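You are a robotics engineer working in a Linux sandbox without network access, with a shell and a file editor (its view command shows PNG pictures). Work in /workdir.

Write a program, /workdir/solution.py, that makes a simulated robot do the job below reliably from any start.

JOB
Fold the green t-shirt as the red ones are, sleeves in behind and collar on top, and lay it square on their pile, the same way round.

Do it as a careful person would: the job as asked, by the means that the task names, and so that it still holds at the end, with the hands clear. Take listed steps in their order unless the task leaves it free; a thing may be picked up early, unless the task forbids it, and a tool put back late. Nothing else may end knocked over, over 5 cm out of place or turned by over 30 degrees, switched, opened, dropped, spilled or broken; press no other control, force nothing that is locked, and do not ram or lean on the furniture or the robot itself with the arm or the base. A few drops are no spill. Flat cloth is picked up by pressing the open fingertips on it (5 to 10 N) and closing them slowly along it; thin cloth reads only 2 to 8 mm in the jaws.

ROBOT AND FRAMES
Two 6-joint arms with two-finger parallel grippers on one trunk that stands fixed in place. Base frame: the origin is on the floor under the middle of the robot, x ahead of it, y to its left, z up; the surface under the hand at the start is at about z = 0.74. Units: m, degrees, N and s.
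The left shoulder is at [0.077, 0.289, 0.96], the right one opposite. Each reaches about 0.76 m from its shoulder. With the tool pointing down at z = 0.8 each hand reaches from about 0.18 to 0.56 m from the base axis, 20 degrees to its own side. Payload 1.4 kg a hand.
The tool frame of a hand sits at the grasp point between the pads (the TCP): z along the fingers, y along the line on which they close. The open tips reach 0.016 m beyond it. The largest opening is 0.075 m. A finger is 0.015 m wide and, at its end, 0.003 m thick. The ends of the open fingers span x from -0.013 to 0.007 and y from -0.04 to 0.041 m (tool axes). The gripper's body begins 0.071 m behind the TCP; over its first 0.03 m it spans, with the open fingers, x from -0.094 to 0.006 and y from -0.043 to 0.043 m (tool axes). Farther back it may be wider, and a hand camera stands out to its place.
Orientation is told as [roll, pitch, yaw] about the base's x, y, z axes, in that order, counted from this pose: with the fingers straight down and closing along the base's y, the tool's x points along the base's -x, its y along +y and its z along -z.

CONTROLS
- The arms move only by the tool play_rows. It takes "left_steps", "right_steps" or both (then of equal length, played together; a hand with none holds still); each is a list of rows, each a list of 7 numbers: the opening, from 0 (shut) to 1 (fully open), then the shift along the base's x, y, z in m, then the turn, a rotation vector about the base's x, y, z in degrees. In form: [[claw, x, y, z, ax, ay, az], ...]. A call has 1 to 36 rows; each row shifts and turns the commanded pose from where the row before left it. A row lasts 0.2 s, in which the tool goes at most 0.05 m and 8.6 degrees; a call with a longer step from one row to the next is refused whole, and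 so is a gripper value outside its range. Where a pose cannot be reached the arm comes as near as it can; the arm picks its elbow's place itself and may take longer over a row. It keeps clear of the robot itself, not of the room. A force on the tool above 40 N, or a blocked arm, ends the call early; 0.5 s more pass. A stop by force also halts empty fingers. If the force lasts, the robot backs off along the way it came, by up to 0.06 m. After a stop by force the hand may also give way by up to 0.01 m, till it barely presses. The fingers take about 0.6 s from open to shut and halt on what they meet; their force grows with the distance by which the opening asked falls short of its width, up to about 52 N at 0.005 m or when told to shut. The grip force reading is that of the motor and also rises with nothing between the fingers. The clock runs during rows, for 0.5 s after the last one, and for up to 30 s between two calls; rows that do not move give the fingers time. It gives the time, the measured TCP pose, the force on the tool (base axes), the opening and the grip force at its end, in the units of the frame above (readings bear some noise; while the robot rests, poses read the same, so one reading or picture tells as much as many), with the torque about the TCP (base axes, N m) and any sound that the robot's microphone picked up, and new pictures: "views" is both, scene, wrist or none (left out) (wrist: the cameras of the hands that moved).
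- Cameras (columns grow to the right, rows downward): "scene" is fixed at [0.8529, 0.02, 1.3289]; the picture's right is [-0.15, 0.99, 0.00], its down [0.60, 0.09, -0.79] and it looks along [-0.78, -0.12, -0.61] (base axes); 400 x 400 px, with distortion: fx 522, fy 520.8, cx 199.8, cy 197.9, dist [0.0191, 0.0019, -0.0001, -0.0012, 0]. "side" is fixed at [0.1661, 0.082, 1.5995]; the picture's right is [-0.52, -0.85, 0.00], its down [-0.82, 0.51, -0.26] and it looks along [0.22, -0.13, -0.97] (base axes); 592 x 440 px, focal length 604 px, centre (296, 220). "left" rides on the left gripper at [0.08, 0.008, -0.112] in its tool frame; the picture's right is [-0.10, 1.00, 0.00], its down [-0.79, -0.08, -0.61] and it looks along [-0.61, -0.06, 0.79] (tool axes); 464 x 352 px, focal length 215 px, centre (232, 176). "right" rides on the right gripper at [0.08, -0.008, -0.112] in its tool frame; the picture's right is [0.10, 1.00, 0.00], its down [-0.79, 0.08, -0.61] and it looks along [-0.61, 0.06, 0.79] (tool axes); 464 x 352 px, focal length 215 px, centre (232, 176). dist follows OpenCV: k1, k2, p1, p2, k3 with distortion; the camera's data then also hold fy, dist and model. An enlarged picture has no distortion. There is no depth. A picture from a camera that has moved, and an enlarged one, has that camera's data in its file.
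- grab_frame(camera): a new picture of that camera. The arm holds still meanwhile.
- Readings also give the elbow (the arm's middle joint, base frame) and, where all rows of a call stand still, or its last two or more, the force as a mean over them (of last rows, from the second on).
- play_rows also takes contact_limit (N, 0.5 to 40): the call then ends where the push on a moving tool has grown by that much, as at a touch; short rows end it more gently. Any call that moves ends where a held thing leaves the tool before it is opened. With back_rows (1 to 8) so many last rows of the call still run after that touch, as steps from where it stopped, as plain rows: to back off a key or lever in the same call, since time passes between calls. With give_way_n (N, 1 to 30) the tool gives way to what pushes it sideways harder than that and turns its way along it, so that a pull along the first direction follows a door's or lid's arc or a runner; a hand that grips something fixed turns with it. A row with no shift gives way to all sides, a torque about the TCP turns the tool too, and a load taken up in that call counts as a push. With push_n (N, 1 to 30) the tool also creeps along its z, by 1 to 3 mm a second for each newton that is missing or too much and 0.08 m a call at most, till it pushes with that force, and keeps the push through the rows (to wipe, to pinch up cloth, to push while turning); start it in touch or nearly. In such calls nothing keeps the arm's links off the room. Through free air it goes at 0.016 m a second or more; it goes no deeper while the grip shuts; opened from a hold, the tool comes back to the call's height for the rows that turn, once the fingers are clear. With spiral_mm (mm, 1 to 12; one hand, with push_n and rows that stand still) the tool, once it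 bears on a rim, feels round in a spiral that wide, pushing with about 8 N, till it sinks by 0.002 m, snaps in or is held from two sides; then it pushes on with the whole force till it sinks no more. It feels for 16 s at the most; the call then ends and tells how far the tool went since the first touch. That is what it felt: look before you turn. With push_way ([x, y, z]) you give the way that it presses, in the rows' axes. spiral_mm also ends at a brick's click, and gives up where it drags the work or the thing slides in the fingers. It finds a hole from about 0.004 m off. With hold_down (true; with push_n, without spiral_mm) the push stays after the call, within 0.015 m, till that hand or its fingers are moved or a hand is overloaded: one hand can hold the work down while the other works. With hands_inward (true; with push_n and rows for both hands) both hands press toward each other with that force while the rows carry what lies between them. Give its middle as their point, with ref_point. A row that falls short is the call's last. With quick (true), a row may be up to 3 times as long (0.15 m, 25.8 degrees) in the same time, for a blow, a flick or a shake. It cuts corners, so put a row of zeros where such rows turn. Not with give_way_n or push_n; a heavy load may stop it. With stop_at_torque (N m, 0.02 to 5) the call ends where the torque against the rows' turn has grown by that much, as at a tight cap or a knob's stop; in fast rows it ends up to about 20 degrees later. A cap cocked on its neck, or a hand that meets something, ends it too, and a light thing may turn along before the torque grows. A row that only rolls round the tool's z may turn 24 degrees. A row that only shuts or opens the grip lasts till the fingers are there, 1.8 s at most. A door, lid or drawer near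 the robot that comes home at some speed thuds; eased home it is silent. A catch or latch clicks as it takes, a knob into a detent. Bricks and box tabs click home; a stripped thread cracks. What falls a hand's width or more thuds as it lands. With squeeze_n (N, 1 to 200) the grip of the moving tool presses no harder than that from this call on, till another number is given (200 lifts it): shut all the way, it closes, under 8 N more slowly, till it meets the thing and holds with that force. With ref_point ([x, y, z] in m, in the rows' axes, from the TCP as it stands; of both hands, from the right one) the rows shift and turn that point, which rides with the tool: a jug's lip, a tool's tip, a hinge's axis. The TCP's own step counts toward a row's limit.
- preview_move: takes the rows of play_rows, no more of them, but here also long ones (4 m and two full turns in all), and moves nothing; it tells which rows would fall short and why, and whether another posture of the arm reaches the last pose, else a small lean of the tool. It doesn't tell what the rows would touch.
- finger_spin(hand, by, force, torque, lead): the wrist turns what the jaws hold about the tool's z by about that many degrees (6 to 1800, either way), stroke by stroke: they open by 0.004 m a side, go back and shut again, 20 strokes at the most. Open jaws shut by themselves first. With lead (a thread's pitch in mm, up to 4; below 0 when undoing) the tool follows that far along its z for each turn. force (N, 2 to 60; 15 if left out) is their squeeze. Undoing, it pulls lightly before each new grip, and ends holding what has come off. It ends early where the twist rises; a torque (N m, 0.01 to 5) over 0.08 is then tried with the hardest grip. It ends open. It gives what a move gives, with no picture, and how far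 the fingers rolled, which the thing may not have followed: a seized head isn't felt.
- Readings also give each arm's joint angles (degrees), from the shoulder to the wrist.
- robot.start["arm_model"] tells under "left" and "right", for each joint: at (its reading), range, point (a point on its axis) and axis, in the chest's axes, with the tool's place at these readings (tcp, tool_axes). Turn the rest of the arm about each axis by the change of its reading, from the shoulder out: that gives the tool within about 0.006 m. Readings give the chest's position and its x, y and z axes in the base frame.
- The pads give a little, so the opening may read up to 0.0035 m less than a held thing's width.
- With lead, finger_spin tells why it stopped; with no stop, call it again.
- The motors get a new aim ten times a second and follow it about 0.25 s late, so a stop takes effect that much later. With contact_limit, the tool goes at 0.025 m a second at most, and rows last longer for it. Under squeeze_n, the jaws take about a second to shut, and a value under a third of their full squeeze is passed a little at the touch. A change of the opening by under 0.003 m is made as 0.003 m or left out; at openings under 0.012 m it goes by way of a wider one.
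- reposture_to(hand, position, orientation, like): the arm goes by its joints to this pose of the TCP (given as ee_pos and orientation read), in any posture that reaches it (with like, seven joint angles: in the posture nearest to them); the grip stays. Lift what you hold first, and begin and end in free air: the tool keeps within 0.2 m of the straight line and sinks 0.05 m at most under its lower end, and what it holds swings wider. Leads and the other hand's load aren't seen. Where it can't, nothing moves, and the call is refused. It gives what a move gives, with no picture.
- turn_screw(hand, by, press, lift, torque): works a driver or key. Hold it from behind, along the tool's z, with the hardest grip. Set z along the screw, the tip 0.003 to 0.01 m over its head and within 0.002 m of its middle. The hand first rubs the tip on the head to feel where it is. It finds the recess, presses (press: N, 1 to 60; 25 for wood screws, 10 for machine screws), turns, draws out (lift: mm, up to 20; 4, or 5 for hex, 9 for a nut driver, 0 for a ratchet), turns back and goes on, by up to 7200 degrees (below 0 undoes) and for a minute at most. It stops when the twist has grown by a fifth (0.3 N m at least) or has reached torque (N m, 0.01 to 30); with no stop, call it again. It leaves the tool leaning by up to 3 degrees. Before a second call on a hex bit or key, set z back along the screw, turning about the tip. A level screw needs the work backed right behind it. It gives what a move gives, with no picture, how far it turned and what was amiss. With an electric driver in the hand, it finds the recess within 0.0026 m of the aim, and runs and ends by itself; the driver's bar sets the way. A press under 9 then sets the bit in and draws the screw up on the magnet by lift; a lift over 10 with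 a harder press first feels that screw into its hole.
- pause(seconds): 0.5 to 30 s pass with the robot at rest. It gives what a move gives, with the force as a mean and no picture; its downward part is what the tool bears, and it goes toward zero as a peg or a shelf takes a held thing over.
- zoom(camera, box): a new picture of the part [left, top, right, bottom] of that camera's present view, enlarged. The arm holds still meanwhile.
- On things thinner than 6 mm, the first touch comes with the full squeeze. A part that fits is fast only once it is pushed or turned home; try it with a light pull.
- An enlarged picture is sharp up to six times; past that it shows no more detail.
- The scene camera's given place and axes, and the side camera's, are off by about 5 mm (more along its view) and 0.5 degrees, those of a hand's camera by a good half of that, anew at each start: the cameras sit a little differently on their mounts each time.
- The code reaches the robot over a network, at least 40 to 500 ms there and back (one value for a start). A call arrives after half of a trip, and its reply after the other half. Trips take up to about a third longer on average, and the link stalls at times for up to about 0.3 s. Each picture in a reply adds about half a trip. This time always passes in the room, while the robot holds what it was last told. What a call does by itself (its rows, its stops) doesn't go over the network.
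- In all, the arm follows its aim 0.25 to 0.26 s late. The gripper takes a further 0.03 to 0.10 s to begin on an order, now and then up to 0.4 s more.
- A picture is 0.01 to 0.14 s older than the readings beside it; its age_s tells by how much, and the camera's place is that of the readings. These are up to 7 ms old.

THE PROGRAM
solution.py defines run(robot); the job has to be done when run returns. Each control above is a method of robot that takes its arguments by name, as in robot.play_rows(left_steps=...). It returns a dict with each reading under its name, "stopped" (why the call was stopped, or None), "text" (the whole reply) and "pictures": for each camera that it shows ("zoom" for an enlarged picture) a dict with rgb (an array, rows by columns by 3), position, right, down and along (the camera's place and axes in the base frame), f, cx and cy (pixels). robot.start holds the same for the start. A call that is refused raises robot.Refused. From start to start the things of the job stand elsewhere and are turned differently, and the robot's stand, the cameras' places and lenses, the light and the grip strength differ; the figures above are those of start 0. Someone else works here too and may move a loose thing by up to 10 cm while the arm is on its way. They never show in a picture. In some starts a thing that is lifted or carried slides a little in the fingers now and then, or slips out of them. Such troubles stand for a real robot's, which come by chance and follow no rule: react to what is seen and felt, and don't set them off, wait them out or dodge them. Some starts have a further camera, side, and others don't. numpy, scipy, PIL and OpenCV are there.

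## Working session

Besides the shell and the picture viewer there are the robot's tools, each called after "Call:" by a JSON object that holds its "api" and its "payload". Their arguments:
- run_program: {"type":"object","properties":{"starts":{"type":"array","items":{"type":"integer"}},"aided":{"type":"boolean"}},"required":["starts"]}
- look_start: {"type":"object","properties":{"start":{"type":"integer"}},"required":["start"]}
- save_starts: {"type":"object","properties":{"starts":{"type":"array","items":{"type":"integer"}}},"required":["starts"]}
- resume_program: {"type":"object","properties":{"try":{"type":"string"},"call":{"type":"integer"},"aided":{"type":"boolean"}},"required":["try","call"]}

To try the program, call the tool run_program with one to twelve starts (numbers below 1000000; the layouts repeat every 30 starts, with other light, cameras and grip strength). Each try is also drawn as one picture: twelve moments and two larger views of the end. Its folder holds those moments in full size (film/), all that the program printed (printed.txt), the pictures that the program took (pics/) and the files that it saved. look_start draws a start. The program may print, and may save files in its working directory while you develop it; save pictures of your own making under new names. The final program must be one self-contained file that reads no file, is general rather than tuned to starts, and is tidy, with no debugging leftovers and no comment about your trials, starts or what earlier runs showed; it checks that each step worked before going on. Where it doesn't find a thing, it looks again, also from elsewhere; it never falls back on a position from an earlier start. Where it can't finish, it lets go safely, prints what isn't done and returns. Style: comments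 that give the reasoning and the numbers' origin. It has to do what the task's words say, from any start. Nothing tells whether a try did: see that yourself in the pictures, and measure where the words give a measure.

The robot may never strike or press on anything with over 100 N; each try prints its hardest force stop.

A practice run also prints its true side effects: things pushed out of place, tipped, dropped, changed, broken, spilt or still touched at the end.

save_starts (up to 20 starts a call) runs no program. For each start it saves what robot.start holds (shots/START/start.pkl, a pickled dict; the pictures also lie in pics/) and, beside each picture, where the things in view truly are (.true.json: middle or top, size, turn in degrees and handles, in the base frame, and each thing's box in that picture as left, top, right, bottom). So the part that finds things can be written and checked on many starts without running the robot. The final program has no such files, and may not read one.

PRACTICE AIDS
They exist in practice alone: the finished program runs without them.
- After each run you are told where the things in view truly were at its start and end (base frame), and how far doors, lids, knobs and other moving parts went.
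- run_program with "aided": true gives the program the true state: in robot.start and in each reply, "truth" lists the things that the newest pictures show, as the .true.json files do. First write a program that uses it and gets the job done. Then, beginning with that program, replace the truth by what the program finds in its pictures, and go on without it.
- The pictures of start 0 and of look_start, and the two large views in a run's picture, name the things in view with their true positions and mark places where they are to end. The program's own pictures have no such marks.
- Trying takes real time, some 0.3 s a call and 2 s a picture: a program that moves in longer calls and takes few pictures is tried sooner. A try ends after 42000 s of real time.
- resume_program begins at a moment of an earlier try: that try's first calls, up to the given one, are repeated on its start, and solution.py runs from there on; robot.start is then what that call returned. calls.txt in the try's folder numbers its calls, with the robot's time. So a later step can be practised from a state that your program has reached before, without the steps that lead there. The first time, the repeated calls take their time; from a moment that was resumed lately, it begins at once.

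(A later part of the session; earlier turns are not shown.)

```bash
cd /workdir; cat src/e_work.py
```

```text
# ---------------------------------------------------------------- the work place

# Postures for the first look round: high, low and far, with the wrist turned
# each way, so that every joint's offset shows. They keep within 0.47 m of the
# robot's middle, since walls aren't known yet, and the hands 0.25 m apart.
LOOK_ROUND = np.array([
    [22, 10, 89, 79, 90, 6], [18, 24, 80, 70, 90, 30], [4, 10, 70, 85, 70, 100], [4, 30, 60, 86, 90, 110],
    [-10, 25, 70, 80, 65, 90], [-22, 8, 88, 82, 90, 35], [0, -11, 91, 80, 90, 0], [8, 40, 56, 60, 90, 0],
    [15, 22, 94, 60, 100, -35], [20, 10, 70, 85, 110, -70], [10, 20, 65, 85, 120, -90], [10, 30, 60, 86, 90, -110],
    [-15, 23, 76, 72, 90, -40], [20, 5, 88, 84, 90, 20]], float)
PRESS = 7           # N on the cloth, the middle of what the task names
HOVER = 0.08        # the fingertips travel this high, clear of a heap
OPENING = 0.4       # 30 mm, which gathers a small fold and not a bunch
UPRIGHT = (0, 0)
PILE_TOP = TABLE + 0.042
PILE_FACE = TABLE + 0.032    # the height at which the upper shirt is widest
# Ways to leave the cloth, row by row: the share of the drawing off, and the rise. The jaws open in the first two.
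LIFT_OFF = [(0, 0.001), (0, 0.002), (0.15, 0.004), (0.6, 0.012), (1, 0.035), (1, 0.07), (1, 0.11)]
STROKE = [(0, 0), (0, 0), (0.1, 0), (0.55, -0.002), (1, -0.002), (1.45, 0), (1.85, 0.006), (2.15, 0.03), (2.15, 0.07), (2.15, 0.11)]


class Outlooks:
    """The postures from which a hand can look at the table, to choose from."""

    def __init__(self, rig, hand, sample):
        self.rig, self.hand, shapes = rig, hand, []
        for out, z in itertools.product((0.2, 0.28, 0.36, 0.44, 0.52), (0.92, 0.99, 1.06, 1.13)):
            q = rig.reach(hand, at(SHOULDER[hand] + [out, 0, 0], z), 0)
            wrists = [(90, 0), (90, 45), (90, -45), (90, 90), (90, -90), (65, 90), (115, -90), (45, 90), (135, -90)]
            shapes += [np.r_[0, q[1:4], wrist] for wrist in wrists if q is not None]
        p0, R0 = forward(hand, sample.q)
        poses = [forward(hand, q) for q in shapes]
        C = np.array([p + R @ R0.T @ (sample.C - p0) for p, R in poses]) - SHOULDER[hand]
        R = np.array([R @ R0.T @ sample.R for _, R in poses])
        swings = np.arange(-90, 71, 10)
        self.q = np.vstack([np.add(shapes, [swing, 0, 0, 0, 0, 0]) for swing in swings])
        self.C = np.vstack([C @ rz(-SIDE[hand] * swing).T for swing in swings]) + SHOULDER[hand]
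        self.R = np.vstack([rz(-SIDE[hand] * swing) @ R for swing in swings])
        self.K = sample.K
        self.free = cv2.erode(cv2.fillPoly(np.ones_like(sample.free), [View.GRIPPER], 0), disc(14), borderValue=0)

    def best(self, xy, have, other):
        """The posture that adds most to how well the points are seen, and how well that is."""
        sight = np.c_[xy, np.full(len(xy), TABLE)] - self.C[:, None]
        h = sight @ self.R @ self.K.T
        u, v = np.moveaxis((h[..., :2] / np.maximum(h[..., 2:], 0.01)).astype(int), -1, 0)
        well = self.free[v.clip(0, len(self.free) - 1), u.clip(0, self.free.shape[1] - 1)] * (h[..., 2] > 0)
        well = np.maximum(have, well * (0.5 + 0.5 / (1 + 2 * (sight[..., :2]**2).sum(2) / sight[..., 2]**2)))
        travel = np.abs(self.q - self.rig.aim[self.hand]).max(1)
        for k in np.argsort(travel / 3000 - well.mean(1)):
            if self.rig.allowed(self.hand, self.q[k]) and gap({self.hand: self.q[k], OTHER[self.hand]: other}) > 0.1:
                return self.q[k], well[k]
        raise Trouble("no place to look from")


class Bench:
    """The robot at its table: looking, pinching and carrying."""

    def __init__(self, robot):
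        self.rig = Rig(robot)
        self.misses = 0     # pinches in a row that have failed

    def look_round(self):
        """Calibrates the arms and finds the table, the pile and the shirt."""
        rig = self.rig
        rig.reset(dict.fromkeys(HANDS, LOOK_ROUND[0]))
        views = []
        for q in LOOK_ROUND:
            rig.move({hand: [q] for hand in HANDS}, 0.45, dict.fromkeys(HANDS, OPENING), rest=1)
            views += [rig.view(hand) for hand in HANDS]
        count = rig.calibrate(views + [rig.view(name) for name in ("scene", "side") if name in rig.robot.start["pictures"]])
        self.size_up(views)
        # The look round keeps close to the robot, and may miss the table's end beyond the pile.
        self.outlooks = {hand: Outlooks(rig, hand, next(v for v in views if v.camera == hand)) for hand in HANDS}
        beyond = Box(self.pile.centre, 0, (0.45, 0.55)) if self.pile else Box(self.table.centre, self.table.yaw, self.table.size + 0.3)
        views += self.views_of(area(beyond, 0.08), HANDS)
        self.size_up(views)
        if self.pile is None:
            raise Trouble("the pile of red shirts is nowhere to be seen")
        corners = self.table.corners()
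        low, high = np.maximum(corners.min(0) - 0.1, (-0.1, -0.95)), np.minimum(corners.max(0) + 0.1, (0.95, 0.8))
        self.grid = Grid((low + high) / 2, (high - low) / 2, 0.003)
        self.top = TopView(views, self.grid, slant=1)
        trace("room", count, rig.shift, vars(self.table), vars(self.pile), views=views, x=rig.calibration.x, table=self.table, pile=self.pile)

    def size_up(self, views):
        rig = self.rig
        self.table = find_table(views)
        self.pile = find_pile(views, Grid((0.5, 0), (0.6, 1), 0.004), PILE_FACE)
        rig.block, rig.walls = self.pile and (self.pile, PILE_TOP), []
        # A wall may stand at any side of the table but those which the parked arms are close to.
        arms = np.array([chain(hand, PARKED)[0][:, :2] for hand in HANDS])
        for k in range(4):
            normal = way(self.table.yaw + 90 * k)
            point = self.table.centre - normal * self.table.size[k % 2] / 2
            if ((arms - point) @ normal).min() > 0.2:
                rig.walls.append((point, normal))

    def touch_table(self, hands):
        """Pictures leave the fingertips' height some millimetres in doubt; a touch settles it."""
        rig, spots = self.rig, {}
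        xy = self.grid.xy[::8, ::8].reshape(-1, 2).astype(float)
        room = np.minimum(self.table.depth(xy), -self.pile.depth(xy))
        room = np.minimum(room, norm(xy - self.top.outline.mean(0)) - 0.17)
        for hand in hands:
            merit = np.minimum(room, 0.12) - 0.3 * norm(xy - SHOULDER[hand][:2] - [0.33, -0.08 * SIDE[hand]])
            for k in np.argsort(-merit)[:40:4]:
                found = self.plan({hand: Grip(xy[k], heading(xy[k] - SHOULDER[hand][:2]), 30)}, {hand: [(at(xy[k], TABLE + HOVER), 0, UPRIGHT)]})
                if found and room[k] > 0.03:
                    spots.update(found)
                    break
        if len(spots) == 2 and gap({hand: spot.above(0) for hand, spot in spots.items()}) < 0.06:
            for hand in hands:
                self.touch_table([hand])
        elif spots:
            rig.travel({**self.idle(), **{hand: spot.above(HOVER) for hand, spot in spots.items()}})
            rig.move({hand: [spot.above(0.025)] for hand, spot in spots.items()})
            rig.move({hand: [spot.above(-0.018)] for hand, spot in spots.items()}, 0.025, rest=1)
            for hand, spot in spots.items():
                miss = rig.tip(hand)[2] - rig.tip(hand, spot.above(0))[2]
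                trace("touch", hand, spot.xy, spot.tilt, miss)
                rig.shift[hand][2] -= np.clip(miss, -0.015, 0.015)
            rig.move({hand: [spot.above(HOVER)] for hand, spot in spots.items()}, 0.35)

    def views_of(self, xy, hands):
        """Pictures from where the points xy are seen best."""
        rig, views, well = self.rig, [], np.zeros(len(xy))
        for _ in range(3):
            postures = dict(rig.aim, **{hand: PARKED for hand in hands})
            for hand in sorted(hands, key=lambda hand: norm(xy.mean(0) - SHOULDER[hand][:2])):
                postures[hand], well = self.outlooks[hand].best(xy, well, postures[OTHER[hand]])
            rig.travel({hand: postures[hand] for hand in hands}, dict.fromkeys(hands, OPENING), rest=1)
            views += [rig.view(hand) for hand in hands]
            if (well > 0).mean() > 0.95:
                break
        return views

    def look(self, xy, hands=HANDS, z=TABLE + 0.003, tag="look", whole=True):
        """A top view of the shirt, which is expected about the points xy."""
        return self.take_in(self.views_of(xy[self.table.depth(xy) > -0.05], hands), z, tag, whole)

    def take_in(self, views, z, tag="look", whole=True):
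        """Makes a top view at the height z. With `whole`, the hands go on to where the shirt's outline leaves their pictures."""
        top = TopView(views, self.grid, z)
        if whole and top.area < 0.005:
            views += self.views_of(area(self.table, 0.12), HANDS)
            top = TopView(views, self.grid, z)
        if whole and len(top.unseen()) > 4:
            views += self.views_of(np.vstack([top.unseen()[::3], top.rim[::12]]), HANDS)
            top = TopView(views, self.grid, z)
        trace(tag, len(views), round(top.area, 4), views=views, outline=top.outline, z=z, tips={h: self.rig.tip(h) for h in HANDS}, lines=[self.pile.corners()[[0, 1, 2, 3, 0]]])
        self.top = top
        return top

    def spots(self, hand, grip):
        """The ways in which a hand can stand for a grip, best first. The tilt is across the
        closing line, so that both tips lie on the cloth; beyond 40 degrees the camera would too."""
        out, found = heading(grip.xy - SHOULDER[hand][:2]), []
        for turn, half in itertools.product(np.linspace(-grip.stray, grip.stray, 2 * math.ceil(grip.stray / 15) + 1), (-180, 0, 180)):
            yaw = out + wrap(grip.yaw + turn - out, 180) + half
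            if abs(yaw - out) > grip.wrist or grip.tilt and abs(wrap(yaw - grip.yaw)) > 90:
                continue
            tilt, _ = self.rig.least_tilt(hand, at(grip.xy, grip.z + 0.02), lambda tilt: stance(yaw, tilt * way(yaw)), grip.tilt, 40)
            if tilt is not None:
                spot = Spot(self.rig, hand, grip, yaw, tilt + 2 * (tilt > grip.tilt), abs(turn) + tilt)
                found += [spot] * spot.possible()
        return sorted(found, key=lambda spot: spot.cost)

    def route(self, spot, stations):
        """Postures for stations, each a point, a turn since the pinch and a lean."""
        return [self.rig.reach(spot.hand, point, spot.yaw + turn, lean) for point, turn, lean in stations]

    def idle(self):
        """Where each arm waits while the other works: swung aside, unless it holds something."""
        rig = self.rig
        return {hand: rig.aim[hand] if rig.holds(hand) else
                next((q for q in (PARKED - [swing, 0, 0, 0, 0, 0] for swing in (35, 20)) if rig.allowed(hand, q)), PARKED) for hand in HANDS}

    def plan(self, grips, stations):
        """Spots for the grips from which the hands can go through their stations, or None."""
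        options = []
        for hand, grip in grips.items():
            if self.table.depth(grip.xy) < 0.012:
                return None
            options.append([])
            for spot in self.spots(hand, grip)[:14]:
                route = self.route(spot, stations[hand])
                if any(q is None for q in route):
                    continue
                point, turn, _ = stations[hand][-1]
                twist = max(0, abs(spot.yaw + turn - heading(point - SHOULDER[hand])) - WRIST_TURN)
                options[-1].append((spot.cost + grip.strict * twist, spot, [spot.above(HOVER), spot.above(0), *route]))
        for choice in sorted(itertools.product(*options), key=lambda choice: sum(cost for cost, _, _ in choice))[:80]:
            routes = {spot.hand: route for _, spot, route in choice}
            over = {**self.idle(), **{hand: route[0] for hand, route in routes.items()}}
            if gap(over) > CLEAR and self.rig.keep_clear(routes, over):
                return {spot.hand: spot for _, spot, _ in choice}
        return None

    def hover(self, spots):
        """Goes over the spots and moves them to where the hands' own cameras now show the cloth."""
        rig = self.rig
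        rig.travel({**self.idle(), **{hand: spot.above(HOVER) for hand, spot in spots.items()}},
                   {hand: spot.grip.opening for hand, spot in spots.items()}, rest=1)
        views = {hand: rig.view(hand) for hand in spots}
        drifts = {hand: self.top.drift(views[hand], spot.xy) for hand, spot in spots.items()}
        trace("hover", drifts, {h: rig.lag(h) for h in spots}, views=list(views.values()), marks=[s.xy for s in spots.values()], outline=self.top.outline)
        for hand, (shift, differs) in drifts.items():
            # With the hand far off its aim, the way down could end in a blow.
            if not rig.arrives(hand):
                raise Trouble("a hand doesn't get over the cloth")
            # From so close by, the edges of a thick fold or a heap seem some centimetres out of
            # place. If a second look from above found the cloth there again, that is the reason.
            thick, unlike = self.top.z > TABLE + 0.01, max(norm(shift) / 0.025, differs / 0.12)
            if unlike > 1 + 0.6 * thick + self.misses:
                raise Miss("the cloth isn't where it was seen")
            if unlike < 1 and not thick:
                spots[hand] = spots[hand].moved(shift)

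    def pinch(self, spots):
        """Presses the open fingertips on the cloth and closes them slowly along it."""
        rig, rows = self.rig, {}
        self.hover(spots)
        for hand, spot in spots.items():
            # The last steps are short, since a touch at more than 3 cm/s is a knock.
            rows[hand] = [spot.above(height) for height in (0.05, 0.028, 0.015, 0.007, 0.002, -0.002)]
            push = strain(hand, rows[hand][-1], [0, 0, -PRESS])
            rows[hand] += [rows[hand][-1] + share * push for share in [0.2, 0.5, *np.linspace(0.75, 1.1, 7)]]
        closing = np.r_[[1] * 9, 0.75, 0.5, 0.25, 0, 0, 0]
        rig.play(rows, {hand: closing * spot.grip.opening for hand, spot in spots.items()})
        trace("pinched", {h: (rig.tip(h), s.xy, round(s.yaw), float(s.tilt), float(rig.width(h))) for h, s in spots.items()})
        # Over 15 mm is more than all the shirt's layers, so that something else is in the jaws.
        if not all(spot.grip.least <= rig.width(hand) < 0.015 for hand, spot in spots.items()):
            rig.play({hand: [spot.above(height) for height in (0, 0, 0.002, 0.006, 0.02, 0.05, HOVER)] for hand, spot in spots.items()},
                     {hand: spot.grip.opening for hand, spot in spots.items()})
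            raise Miss("the fingers missed the cloth")

    def carry(self, spots, stations, speed):
        self.rig.move({hand: self.route(spot, stations[hand]) for hand, spot in spots.items()}, speed)

    def let_go(self, spots, stations, away, stroking=()):
        """Opens at the last station, then draws the fingers off by `away` and up.
        Hands that are `stroking` first go on low, which draws the cloth flat."""
        ways = {hand: STROKE if hand in stroking else LIFT_OFF for hand in spots}
        rows, most = {}, max(map(len, ways.values()))
        for hand, spot in spots.items():
            point, turn, lean = stations[hand][-1]
            rows[hand] = [self.rig.aim[hand]]
            for share, rise in (ways[hand] + ways[hand][-1:] * most)[:most]:
                # The drawing off is given up where it would take the hand out of its room.
                fits = [q for q in self.route(spot, [(point + at(away * share * k, rise), turn, lean) for k in (1, 0)])
                        if q is not None and np.abs(q - rows[hand][-1]).max() < 22]
                rows[hand].append(fits[0] if fits else rows[hand][-1])
        count = next((n for n in (most, most - 1) if self.rig.keep_clear({hand: route[1:n + 1] for hand, route in rows.items()})), most - 2)
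        self.rig.play({hand: route[1:count + 1] for hand, route in rows.items()}, {hand: spot.grip.opening for hand, spot in spots.items()})
        if any(self.rig.tip(hand)[2] < stations[hand][-1][0][2] + 0.02 for hand in spots):
            self.stand_back()

    def stand_back(self):
        """Sets down whatever is held and parks both arms, however they were left.
        A move that is refused doesn't keep the others from being made."""
        rig = self.rig
        drops = {hand: min(0, TABLE + 0.09 - rig.tip(hand)[2]) for hand in HANDS if rig.holds(hand)}
        with suppress(rig.robot.Refused):
            if drops:
                rig.shove(drops)
        with suppress(rig.robot.Refused):
            rig.shove(dict.fromkeys(HANDS, 0.005), 0.6)
            rig.shove({hand: max(0, TABLE + 0.16 - rig.tip(hand)[2]) for hand in HANDS})
        for hand in sorted(HANDS, key=lambda hand: -rig.tip(hand)[2]):
            with suppress(rig.robot.Refused):
                rig.reset({hand: PARKED})


class Grip:
    """A place to pinch, with the fingers closing across `yaw` or up to `stray` off that.
    `strict` says how bad it is if the wrist can't turn all the way with the cloth."""

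    def __init__(self, xy, yaw, stray=90, z=TABLE, opening=OPENING, strict=0.5, tilt=0, least=0.001):
        self.xy, self.yaw, self.stray, self.z, self.opening, self.strict, self.tilt = xy, yaw, stray, z, opening, strict, tilt
        self.least = least
        self.wrist = 180 if tilt else WRIST_TURN + 5


class Spot:
    """A grip with the hand's stance over it."""

    def __init__(self, rig, hand, grip, yaw, tilt, cost):
        self.rig, self.hand, self.grip, self.xy, self.yaw, self.tilt, self.cost = rig, hand, grip, grip.xy, yaw, tilt, cost

    def above(self, height):
        """The posture with the tips' lower corner (10 mm off their middle) so high above the point."""
        p = at(self.xy, self.grip.z + height + 0.01 * math.sin(math.radians(self.tilt)))
        most = self.tilt if height <= 0.02 else self.tilt + 12
        return self.rig.least_tilt(self.hand, p, lambda tilt: stance(self.yaw, tilt * way(self.yaw)), self.tilt, most)[1]

    def possible(self):
        return all(self.above(height) is not None for height in (0, -0.02, 0.02, 0.028, 0.05, HOVER))

    def moved(self, shift):
        """This spot shifted, as far as the arm can follow."""
        for share, more in itertools.product((1, 0.5), (0, 5)):
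            spot = Spot(self.rig, self.hand, self.grip, self.yaw, self.tilt + more, self.cost)
            spot.xy = self.xy + share * shift
            if spot.possible():
                return spot
        return self
```

```bash
cd /workdir; cat src/a_arm.py src/c_rig.py
```

```text
import itertools
import math
import re
from contextlib import suppress

import cv2
import numpy as np
from scipy.ndimage import gaussian_filter1d
from scipy.spatial.transform import Rotation

TABLE = 0.74        # height of the table top, as the task gives it
HANDS = ("left", "right")
SIDE = {"left": 1, "right": -1}
OTHER = {"left": "right", "right": "left"}


class Trouble(Exception):
    """A step did not work; the text says which."""


class Miss(Trouble):
    """The cloth was not taken up. It lies as it did, and the hands are above it."""


# ---------------------------------------------------------------- geometry

def rx(deg):
    c, s = math.cos(math.radians(deg)), math.sin(math.radians(deg))
    return np.array([[1, 0, 0], [0, c, -s], [0, s, c]])


def ry(deg):
    c, s = math.cos(math.radians(deg)), math.sin(math.radians(deg))
    return np.array([[c, 0, s], [0, 1, 0], [-s, 0, c]])


def rz(deg):
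    c, s = math.cos(math.radians(deg)), math.sin(math.radians(deg))
    return np.array([[c, -s, 0], [s, c, 0], [0, 0, 1]])


def turned(points, deg):
    """Points in the plane, turned about the origin."""
    return np.asarray(points, float) @ rz(deg)[:2, :2].T


def heading(v):
    return math.degrees(math.atan2(v[1], v[0]))


def way(deg):
    return turned([1, 0], deg)


def wrap(deg, period=360):
    return (deg + period / 2) % period - period / 2


def norm(v):
    return np.linalg.norm(v, axis=-1)


def unit(v):
    return v / (norm(v)[..., None] + 1e-12)


def at(xy, z):
    return np.array([xy[0], xy[1], z])


# ---------------------------------------------------------------- the arms
# Link sizes and joint ranges are those of robot.start["arm_model"], with its
# empty third joint left out. Both arms are alike but for the joints' signs.

LOW = np.array([-148, -88, 2, -88, 2, -118])
HIGH = np.array([173, 118, 175, 88, 178, 118])
UPPER_ARM = 0.264
FOREARM = np.array([0.245, 0, 0.06])
WRIST = 0.074
TOOL = np.array([0.044, 0, 0.1663])     # from the wrist's centre to the TCP
FLANGE = np.array([[0, 0, 1], [0, 1, 0], [-1, 0, 0]])
TIP = np.array([-0.003, 0, 0.016])      # from the TCP to the middle of the fingertips
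CAMERA = np.array([0.08, 0, -0.112])    # from the TCP to the hand's camera
DOWN = np.diag([-1, 1, -1])             # tool axes with the fingers straight down
SHOULDER = {hand: np.array([0.06, 0.3 * SIDE[hand], 0.96]) for hand in HANDS}


def chain(hand, q):
    """Shoulder, elbow, both wrist joints and TCP, and the tool's axes."""
    R = rz(-SIDE[hand] * q[0])
    shoulder = SHOULDER[hand] + 0.02 * R[:, 0]
    R = R @ ry(q[1])
    elbow = shoulder + UPPER_ARM * R[:, 2]
    R = R @ ry(q[2] - 90)
    wrist = elbow + R @ FOREARM
    R = R @ ry(q[3])
    centre = wrist + WRIST * R[:, 0]
    R = R @ rz(SIDE[hand] * (q[4] - 90)) @ rx(-SIDE[hand] * q[5]) @ FLANGE
    return np.array([shoulder, elbow, wrist, centre, centre + R @ TOOL]), R


def forward(hand, q):
    joints, R = chain(hand, q)
    return joints[-1], R


def inverse(hand, p, R):
    """Joint angles (elbow up) for a tool pose; None where the arm is too short."""
    w = p - R @ TOOL - SHOULDER[hand]
    azimuth = heading(w)
    M = rz(-azimuth) @ R @ FLANGE.T
    pitch = (math.atan2(-M[2, 0], M[0, 0]) + math.pi / 2) % math.tau - math.pi / 2
    out = math.hypot(w[0], w[1]) - 0.02 - WRIST * math.cos(pitch)
    up = w[2] + WRIST * math.sin(pitch)
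    d, fore = math.hypot(out, up), math.hypot(*FOREARM)
    if not 0.03 < d < UPPER_ARM + fore:
        return None
    lift = math.atan2(out, up) - math.acos((UPPER_ARM**2 + d * d - fore**2) / (2 * UPPER_ARM * d))
    bend = math.acos((d * d - UPPER_ARM**2 - fore**2) / (2 * UPPER_ARM * fore))
    bend += math.atan2(FOREARM[2], FOREARM[0])
    s = SIDE[hand]
    return np.degrees([-s * math.radians(azimuth), lift, bend, pitch - lift - bend + math.pi / 2,
                       math.pi / 2 + s * math.asin(max(-1, min(1, M[1, 0]))),
                       -s * math.atan2(-M[1, 2], M[1, 1])])


def lever(hand, q):
    """How hard the arm's own weight turns each joint, about 1 at full stretch."""
    (shoulder, elbow, wrist, _, tcp), R = chain(hand, q)
    out = rz(-SIDE[hand] * q[0])[:, 0]
    mass = tcp - R @ [0.044, 0, 0.09]
    return np.array([0, (mass + 0.5 * elbow - 1.5 * shoulder) @ out / 0.5, (mass - elbow) @ out / 0.3,
                     (mass - wrist) @ out / 0.15, math.cos(math.radians(q[4])), 0])


# Balls (tool axes, radius) round the fingers, the housing and the camera.
GRIPPER_BALLS = np.array([
    [0, 0, 0.01, 0.02], [0, 0.035, -0.045, 0.018], [0, -0.035, -0.045, 0.018], [-0.044, 0, -0.11, 0.054],
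    [-0.005, 0.045, -0.09, 0.02], [-0.005, -0.045, -0.09, 0.02], [-0.085, 0.045, -0.095, 0.011],
    [-0.085, -0.045, -0.095, 0.011], [0.085, 0, -0.12, 0.025]])


def body(hand, q):
    """Balls (centres, radii) that cover the gripper, the wrist, the arm back to
    the shoulder and, last, the motor that stands out from the wrist."""
    (shoulder, elbow, wrist, centre, tcp), R = chain(hand, q)
    motor = centre + 0.065 * rz(-SIDE[hand] * q[0]) @ ry(q[1] + q[2] + q[3] - 90)[:, 2]
    arm = [centre, *np.linspace(wrist, elbow, 5), *np.linspace(elbow, shoulder, 5)[1:], motor]
    return np.vstack([tcp + GRIPPER_BALLS[:, :3] @ R.T, arm]), np.r_[GRIPPER_BALLS[:, 3], [0.06] * 10, 0.028]


def gap(postures):
    """The least distance between the two arms."""
    (a, a_radii), (b, b_radii) = (body(hand, postures[hand]) for hand in HANDS)
    return (norm(a[:, None] - b) - a_radii[:, None] - b_radii).min()


def strain(hand, q, force):
    """How far beyond q the motors must aim for the fingertips to push with `force`.
    The joints are springs: 80 N m a radian in the arm, 10 in the wrist."""
    def tip(q):
        p, R = forward(hand, q)
        return p + R @ TIP
    travel = np.array([tip(q + step) - tip(q) for step in np.eye(6) * 0.01]) / math.radians(0.01)
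    return np.degrees(travel @ force / [80, 80, 80, 10, 10, 10])


# ---------------------------------------------------------------- moving

# The platform that bears the arms: its front, top and half width, and how far each ball
# of `body` must keep from it. These are the bounds at which preview_move objects.
PLATFORM = np.array([0.175, 0.93, 0.45])
PLATFORM_MARGINS = np.array([0.025, 0, 0, 0.072, 0, 0, 0, 0, 0.016, 0.072, 0.05, 0.05, 0.05, 0])
WRIST_TURN = 105    # the last joint's range, less what its offset may take
CLEAR = 0.02        # the gap between the arms below which the robot may refuse to go on
PARKED = np.array([-5, -5, 95, 80, 90, 0], float)      # high, drawn in, before its own shoulder


def stance(yaw, lean):
    """Tool axes for fingers closing across `yaw`, their tips swung toward `lean` by its length in degrees."""
    return Rotation.from_rotvec([lean[1], -lean[0], 0], degrees=True).as_matrix() @ rz(yaw) @ DOWN


class Rig:
    """The robot with its calibration. Postures (q) are joint readings;
    poses are the true place of the fingertips and the tool's true axes."""

    def __init__(self, robot):
        self.robot, self.reply = robot, robot.start
        self.calibration = Calibration()
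        self.shift = {hand: np.zeros(3) for hand in HANDS}
        self.aim = {hand: self.posture(hand) for hand in HANDS}     # what the motors were last told
        self.doubt = 0                                              # how far off that may be
        self.grip = {hand: float(self.width(hand) > 0.02) for hand in HANDS}
        self.walls = []     # pairs of a point on the wall and its normal into the room
        self.block = None   # the pile's Box and the height of its top

    def posture(self, hand):
        return np.delete(self.reply[hand + "_joint angles"], 2)

    def width(self, hand):
        return self.reply[hand + "_gripper_width"]

    def holds(self, hand):
        """Shut fingers read 0 with nothing between them, and 1 mm or more with a single hem."""
        return self.grip[hand] == 0 and self.width(hand) > 0.0006

    def pose(self, hand, q=None):
        q = self.posture(hand) if q is None else q
        p, R = forward(hand, q + self.calibration.offset(hand, q))
        return p + R @ TIP + self.shift[hand], R

    def tip(self, hand, q=None):
        return self.pose(hand, q)[0]

    def allowed(self, hand, q):
        """Inside the joints' ranges, short of the straight elbow (where small steps
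        swing the joints), off the robot's own platform, the table and the pile, and 3 cm off the walls."""
        if (q < LOW + 2.5).any() or (q > HIGH - 2.5).any() or q[2] < 33:
            return False
        centres, radii = body(hand, q)
        beyond = (np.c_[centres[:, 0], centres[:, 2], np.abs(centres[:, 1])] - PLATFORM)[:len(PLATFORM_MARGINS)]
        beyond[8, 1] += 0.06    # the camera is let closer to the platform's top
        if (norm(beyond.clip(0)) + beyond.max(1).clip(None, 0) < PLATFORM_MARGINS).any():
            return False
        if (centres[3:, 2] - radii[3:]).min() < min(TABLE, centres[0, 2]):
            return False
        if self.block and ((self.block[0].depth(centres) > -radii) & (centres[:, 2] - radii < self.block[1]))[3:].any():
            return False
        return self.off_walls(centres, radii) > 0.03

    def off_walls(self, centres, radii):
        return min((((centres[:, :2] - point) @ normal - radii).min() for point, normal in self.walls), default=1)

    def solve(self, hand, p, R, bend=0):
        """The posture for a true pose, with the elbow at `bend` or more; or None."""
        q = inverse(hand, p - R @ TIP - self.shift[hand], R)
        if q is None:
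            return None
        q = q - self.calibration.offset(hand, q)
        return q if q[2] >= bend and self.allowed(hand, q) else None

    def least_tilt(self, hand, p, axes, least, most, bend=0):
        """The least tilt for which `axes(tilt)` can be had at p, with its posture."""
        step = 8
        for tilt in np.r_[np.arange(least, most, step), most]:
            q = self.solve(hand, p, axes(tilt), bend)
            if q is not None:
                while tilt > least and step > 1:
                    step /= 2
                    less = self.solve(hand, p, axes(tilt - step), bend)
                    tilt, q = (tilt, q) if less is None else (tilt - step, less)
                return tilt, q
        return None, None

    def reach(self, hand, p, yaw, lean=(0, 0)):
        """A posture for carrying, or None. `yaw` and `lean` are kept as far as the arm allows:
        far off the tips have to swing outward, and close to the robot inward. High up, where the
        hands move fast, the elbow stays bent if it can: a straight one makes friction read as force."""
        bends = (46, 0) if p[2] > TABLE + 0.2 else (0,)
        q = self.solve(hand, p, stance(yaw, lean), bends[0])
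        if q is not None:
            return q
        out = heading(p - SHOULDER[hand])
        twist = np.clip(yaw - out, -WRIST_TURN, WRIST_TURN)
        for less, share, bend, most in itertools.product((0, 25), (1, 0.6, 0) if any(lean) else (0,), bends, (110, -30)):
            yaw, swing = out + twist - less * np.sign(twist), way(out) * np.sign(most)
            q = self.least_tilt(hand, p, lambda tilt: stance(yaw, np.multiply(lean, share) + tilt * swing), 0, abs(most), bend)[1]
            if q is not None:
                return q
        return None

    def calibrate(self, views):
        count = self.calibration.fit(views)
        self.shift = {hand: self.calibration.shift(hand) for hand in HANDS}
        return count

    def view(self, camera):
        """A hand may go on moving for a second after its motors read at rest, and a picture
        is older than the place given with it. So it counts once the next shows the same."""
        picture = self.robot.grab_frame(camera=camera)["pictures"][camera]
        for _ in range(10 * (camera in HANDS)):
            before, picture = picture, self.robot.grab_frame(camera=camera)["pictures"][camera]
            if stir(before["rgb"], picture["rgb"]) < 0.5:
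                break
            trace("moving", camera, stir(before["rgb"], picture["rgb"]))
        view = self.calibration.place(View(camera, picture, self.posture(camera) if camera in HANDS else None))
        for hand in set(HANDS) - {camera}:
            view.hide(*body(hand, self.posture(hand)))
        return view

    def rows(self, hand, postures, grips):
        poses = [forward(hand, q) for q in (self.aim[hand], *postures)]
        return [[float(grip), *(p1 - p0).tolist(), *Rotation.from_matrix(R1 @ R0.T).as_rotvec(degrees=True).tolist()]
                for (p0, R0), (p1, R1), grip in zip(poses, poses[1:], grips)]

    def play(self, postures, grips=None):
        """Plays one row for each posture (hand -> list). Rows are steps, so one that falls short
        leaves the aim that much in doubt; past 12 mm in all, going on could end in a blow.
        A hand that has lost its cloth goes on; one that has met something does not."""
        count, first = len(next(iter(postures.values()))), 0
        grips = {hand: np.broadcast_to((grips or {}).get(hand, self.grip[hand]), count) for hand in postures}
        while first < count:
            last = min(first + 36, count)
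            steps = {hand + "_steps": self.rows(hand, postures[hand][first:last], grips[hand][first:last]) for hand in postures}
            rows = np.vstack(list(steps.values()))
            length = max(norm(rows[:, 1:4]).max() / 0.0495, norm(rows[:, 4:]).max() / 8.5)
            if length > 3:
                raise Trouble("a step is too long")
            self.reply = self.robot.play_rows(quick=bool(length > 1), **steps)
            text, stopped = self.reply["text"], self.reply["stopped"]
            cut = re.search(r"(?:out of reach|stopped).*?row (\d+)", text)
            first = first + max(1, int(cut[1])) if cut else last
            self.doubt += sum(float(short) + 0.002 for short in re.findall(r"short by ([\d.]+) m", text))
            for hand in postures:
                self.aim[hand] = self.posture(hand) if stopped else postures[hand][first - 1]
                self.grip[hand] = float(grips[hand][first - 1])
            if re.search("force|blocked", str(stopped)) or self.doubt > 0.012:
                raise Trouble("an arm was held up on its way")

    def reset(self, postures):
        """Sends the arms to postures outright and not in steps, so that their aim is known again."""
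        for hand, q in postures.items():
            p, R = forward(hand, q)
            self.reply = self.robot.reposture_to(hand=hand, position=p.tolist(), like=np.insert(q, 2, 0).tolist(),
                                                 orientation=Rotation.from_matrix(R @ DOWN).as_euler("xyz", degrees=True).tolist())
            self.aim[hand] = self.posture(hand) if self.reply["stopped"] else q
            trace("reset", hand, self.posture(hand) - q)
        self.doubt = 0

    def shove(self, rises, grip=None):
        """Moves hands (hand -> m) straight up or down, from wherever they are."""
        count = max(3, math.ceil(max(map(abs, rises.values())) / 0.02))
        self.grip.update({} if grip is None else dict.fromkeys(rises, grip))
        self.reply = self.robot.play_rows(**{hand + "_steps": [[self.grip[hand], 0, 0, float(rise) / count, 0, 0, 0]] * count
                                             for hand, rise in rises.items()})

    def lag(self, hand):
        """How far the fingertips are from where they were told to be."""
        return self.tip(hand, self.aim[hand]) - self.tip(hand)

    def arrives(self, hand):
        """In free air a hand ends within 6 mm of its aim, though at full stretch it may take a second more."""
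        if norm(self.lag(hand)) > 0.011:
            self.reply = self.robot.pause(seconds=1)
        return norm(self.lag(hand)) < 0.016

    def spaced(self, routes, speed):
        """Routes (hand -> equally many postures) cut into rows at about `speed` m/s.
        The joints go straight from posture to posture, so they stay in their ranges."""
        if any(q is None for route in routes.values() for q in route):
            raise Trouble("a place on the way is out of reach")
        routes = {hand: np.array([self.aim[hand], *route]) for hand, route in routes.items()}
        knots = np.arange(len(next(iter(routes.values()))))
        fine = np.linspace(0, knots[-1], 4 * knots[-1] + 1)
        rows = np.full(len(fine) - 1, 1e-4)
        for hand, route in routes.items():
            poses = [forward(hand, q) for q in np.array([np.interp(fine, knots, joint) for joint in route.T]).T]
            tips = np.array([p + R @ TIP for p, R in poses]) + self.shift[hand]
            shift, sinks = norm(np.diff(tips, axis=0)), -np.diff(tips[:, 2])
            # The last centimetres above the table go slowly, since a touch at over 3 cm/s is a knock.
            rows = np.maximum(rows, sinks / (0.2 * (0.03 + 3 * (tips[1:, 2] - TABLE - 0.005).clip(0))))
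            turns = Rotation.from_matrix([R for _, R in poses])
            turn = np.degrees((turns[1:] * turns[:-1].inv()).magnitude())
            rows = np.maximum(rows, np.maximum(shift / (0.2 * speed), turn / min(20, max(8, 45 * speed))))
        clock = np.r_[0, np.cumsum(rows)]
        stops = np.interp(np.linspace(0, clock[-1], math.ceil(clock[-1]) + 1)[1:], clock, fine)
        return {hand: list(np.array([np.interp(stops, knots, joint) for joint in route.T]).T)
                for hand, route in routes.items()}

    def move(self, routes, speed=0.24, grips=None, rest=0):
        self.play({hand: path + path[-1:] * rest for hand, path in self.spaced(routes, speed).items()}, grips)

    def keep_clear(self, routes, start=None):
        """Whether the arms keep clear of each other and of the walls along the routes."""
        def room(both):
            return min(gap(dict(zip(HANDS, both))), *(self.off_walls(*body(*arm)) for arm in zip(HANDS, both)))
        count = len(next(iter(routes.values())))
        start = dict(self.aim, **(start or {}))
        knots = np.stack([[start[hand], *routes.get(hand, [start[hand]] * count)] for hand in HANDS], 1)
        least = min(CLEAR, room(knots[0]) - 1e-6)
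        return all(room(both) >= least for a, b in zip(knots, knots[1:])
                   for both in np.linspace(a, b, math.ceil(np.abs(b - a).max() / 12) + 1)[1:])

    def travel(self, goals, grips=None, rest=0):
        """Takes empty hands to postures: straight, one after the other, or by way of parking."""
        if self.doubt and not any(self.holds(hand) for hand in HANDS):
            self.reset(dict(self.aim))
        goals = dict(self.aim, **goals)
        ways = {}
        for hand, goal in goals.items():
            here, halfway = self.aim[hand], [(self.aim[hand] + goal) / 2]
            ways[hand] = [halfway + [goal], [goal, goal], [here, goal]] + [[PARKED, goal]] * (not self.holds(hand))
        for picks in sorted(itertools.product(*(range(len(ways[hand])) for hand in HANDS)), key=sum):
            routes = {hand: ways[hand][pick] for hand, pick in zip(HANDS, picks)}
            routes = {hand: route for hand, route in routes.items() if np.abs(np.array(route) - self.aim[hand]).max() > 0}
            if not routes:
                return
            if self.keep_clear(routes):
                return self.move(routes, 0.45, grips, rest)
        raise Trouble("the arms are in each other's way")
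```

```bash
cd /workdir; grep -n -i "meet the robot" runs/030_*/calls.txt runs/030_*/log.txt runs/029_*/log.txt | cut -c1-420 | head -20; cat tools/dev.py | head -120
```

```text
runs/030_start207/log.txt:756:429 [478.1|5072] play_rows l7:[0.301 0.107 0.831] F[-0.1, 2.3, -2.3] w0.0415 r7:[ 0.222 -0.26   0.813] F[1.5, -0.1, -2.3] w0.0412 |!! right hand out of reach, approached as far as the arm can: row 6 (row 6: the arm would meet the robot's body; short by 0.018 m and 0.0 degrees)
runs/030_start207/log.txt:760:431 [480.2|5077] play_rows l5:[0.301 0.107 0.852] F[0.2, 2.0, -3.9] w0.0453 r5:[ 0.224 -0.259  0.816] F[0.5, 0.2, 1.5] w0.0453 |!! right hand out of reach, approached as far as the arm can: row 1 (row 1: the arm would meet the robot's body; short by 0.02 m and 0.0 degrees)


# ======================= development harness (not part of the final program)
import time, pickle, os, traceback
cv2.setNumThreads(1)
np.set_printoptions(precision=3, suppress=True, linewidth=200)
_T0 = time.time()
_N = [0]
def log(*a):
    with open('log.txt', 'a') as f: print(*a, file=f)
def _plain(v):
    if isinstance(v, dict): return {k: _plain(x) for k, x in v.items()}
    if isinstance(v, (list, tuple)): return [_plain(x) for x in v]
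    if type(v).__module__ in ('numpy', 'builtins') : return v
    return {'__cls__': type(v).__name__, **{k: _plain(x) for k, x in vars(v).items() if k not in ('robot', 'xy', 'reply')}}
def trace(tag, *a, **data):
    log('   #', tag, *a)
    if data:
        with open(f'tr_{_N[0]:03d}_{tag}.pkl', 'wb') as f: pickle.dump(_plain(dict(data, truth=_TR[0], call=_N[0])), f)
_TR = [None];_RED = {}
class Recorder:
    def __init__(s, robot): s._r = robot; s.start = robot.start; s.Refused = robot.Refused; s._truth(robot.start)
    def _truth(s, r):
        for t in r.get('truth') or []:
            if 'red' in t['name']:
                k, now = round(t['centre'][2], 2) > 0.76, (t['centre'][:2], t['yaw'])
                if _RED.get(k) != now: _RED[k] = now; log('   R', 'top' if k else 'low', *now)
            if 'green' in t['name'] and t != _TR[0]:
                _TR[0] = t; log('   T', {k: t.get(k) for k in ('own_corners', 'neck', 'top_z')})
    def __getattr__(s, name):
        def call(**kw):
            r = getattr(s._r, name)(**kw); _N[0] += 1
            o = f"{_N[0]} [{r.get('time', 0):.1f}|{time.time()-_T0:.0f}] {name}"
            if name == 'play_rows':
                for h in HANDS:
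                    if h + '_steps' in kw: o += f" {h[0]}{len(kw[h+'_steps'])}:{np.array(r[h+'_ee_pos'])} F{r[h+'_ft_force']} w{r[h+'_gripper_width']}"
            for k, v in r.items():
                if k not in ('stopped', 'text', 'time', 'pictures', 'truth', 'chest position', 'chest axes', 'arm_model', 'stops so far', 'taken') and not k.startswith(('left_', 'right_')) and 'joints allow' not in k: o += f' |!! {k}: {v}'
            if r.get('stopped'): o += ' STOPPED'
            log(o); s._truth(r)
            return r
        return call

def snap(rig,tag,cams=('scene','side')):
    for c in cams:
        if c in rig.robot.start['pictures']:
            cv2.imwrite(f's_{_N[0]:03d}_{tag}_{c}.jpg',rig.robot.grab_frame(camera=c)['pictures'][c]['rgb'][...,::-1])
def variant(robot):
    p=robot.start['left_ee_pos']
    m=re.search(r'start(\d+)',os.getcwd())
    return int(m.group(1)) if m else int(round(abs(p[0])*1e4+abs(p[1])*1e4))
def guarded(f):
    def run(robot):
        try: f(Recorder(robot))
        except Exception as e:
            log(traceback.format_exc());print('EXC',repr(e)[:80])
    return run
```

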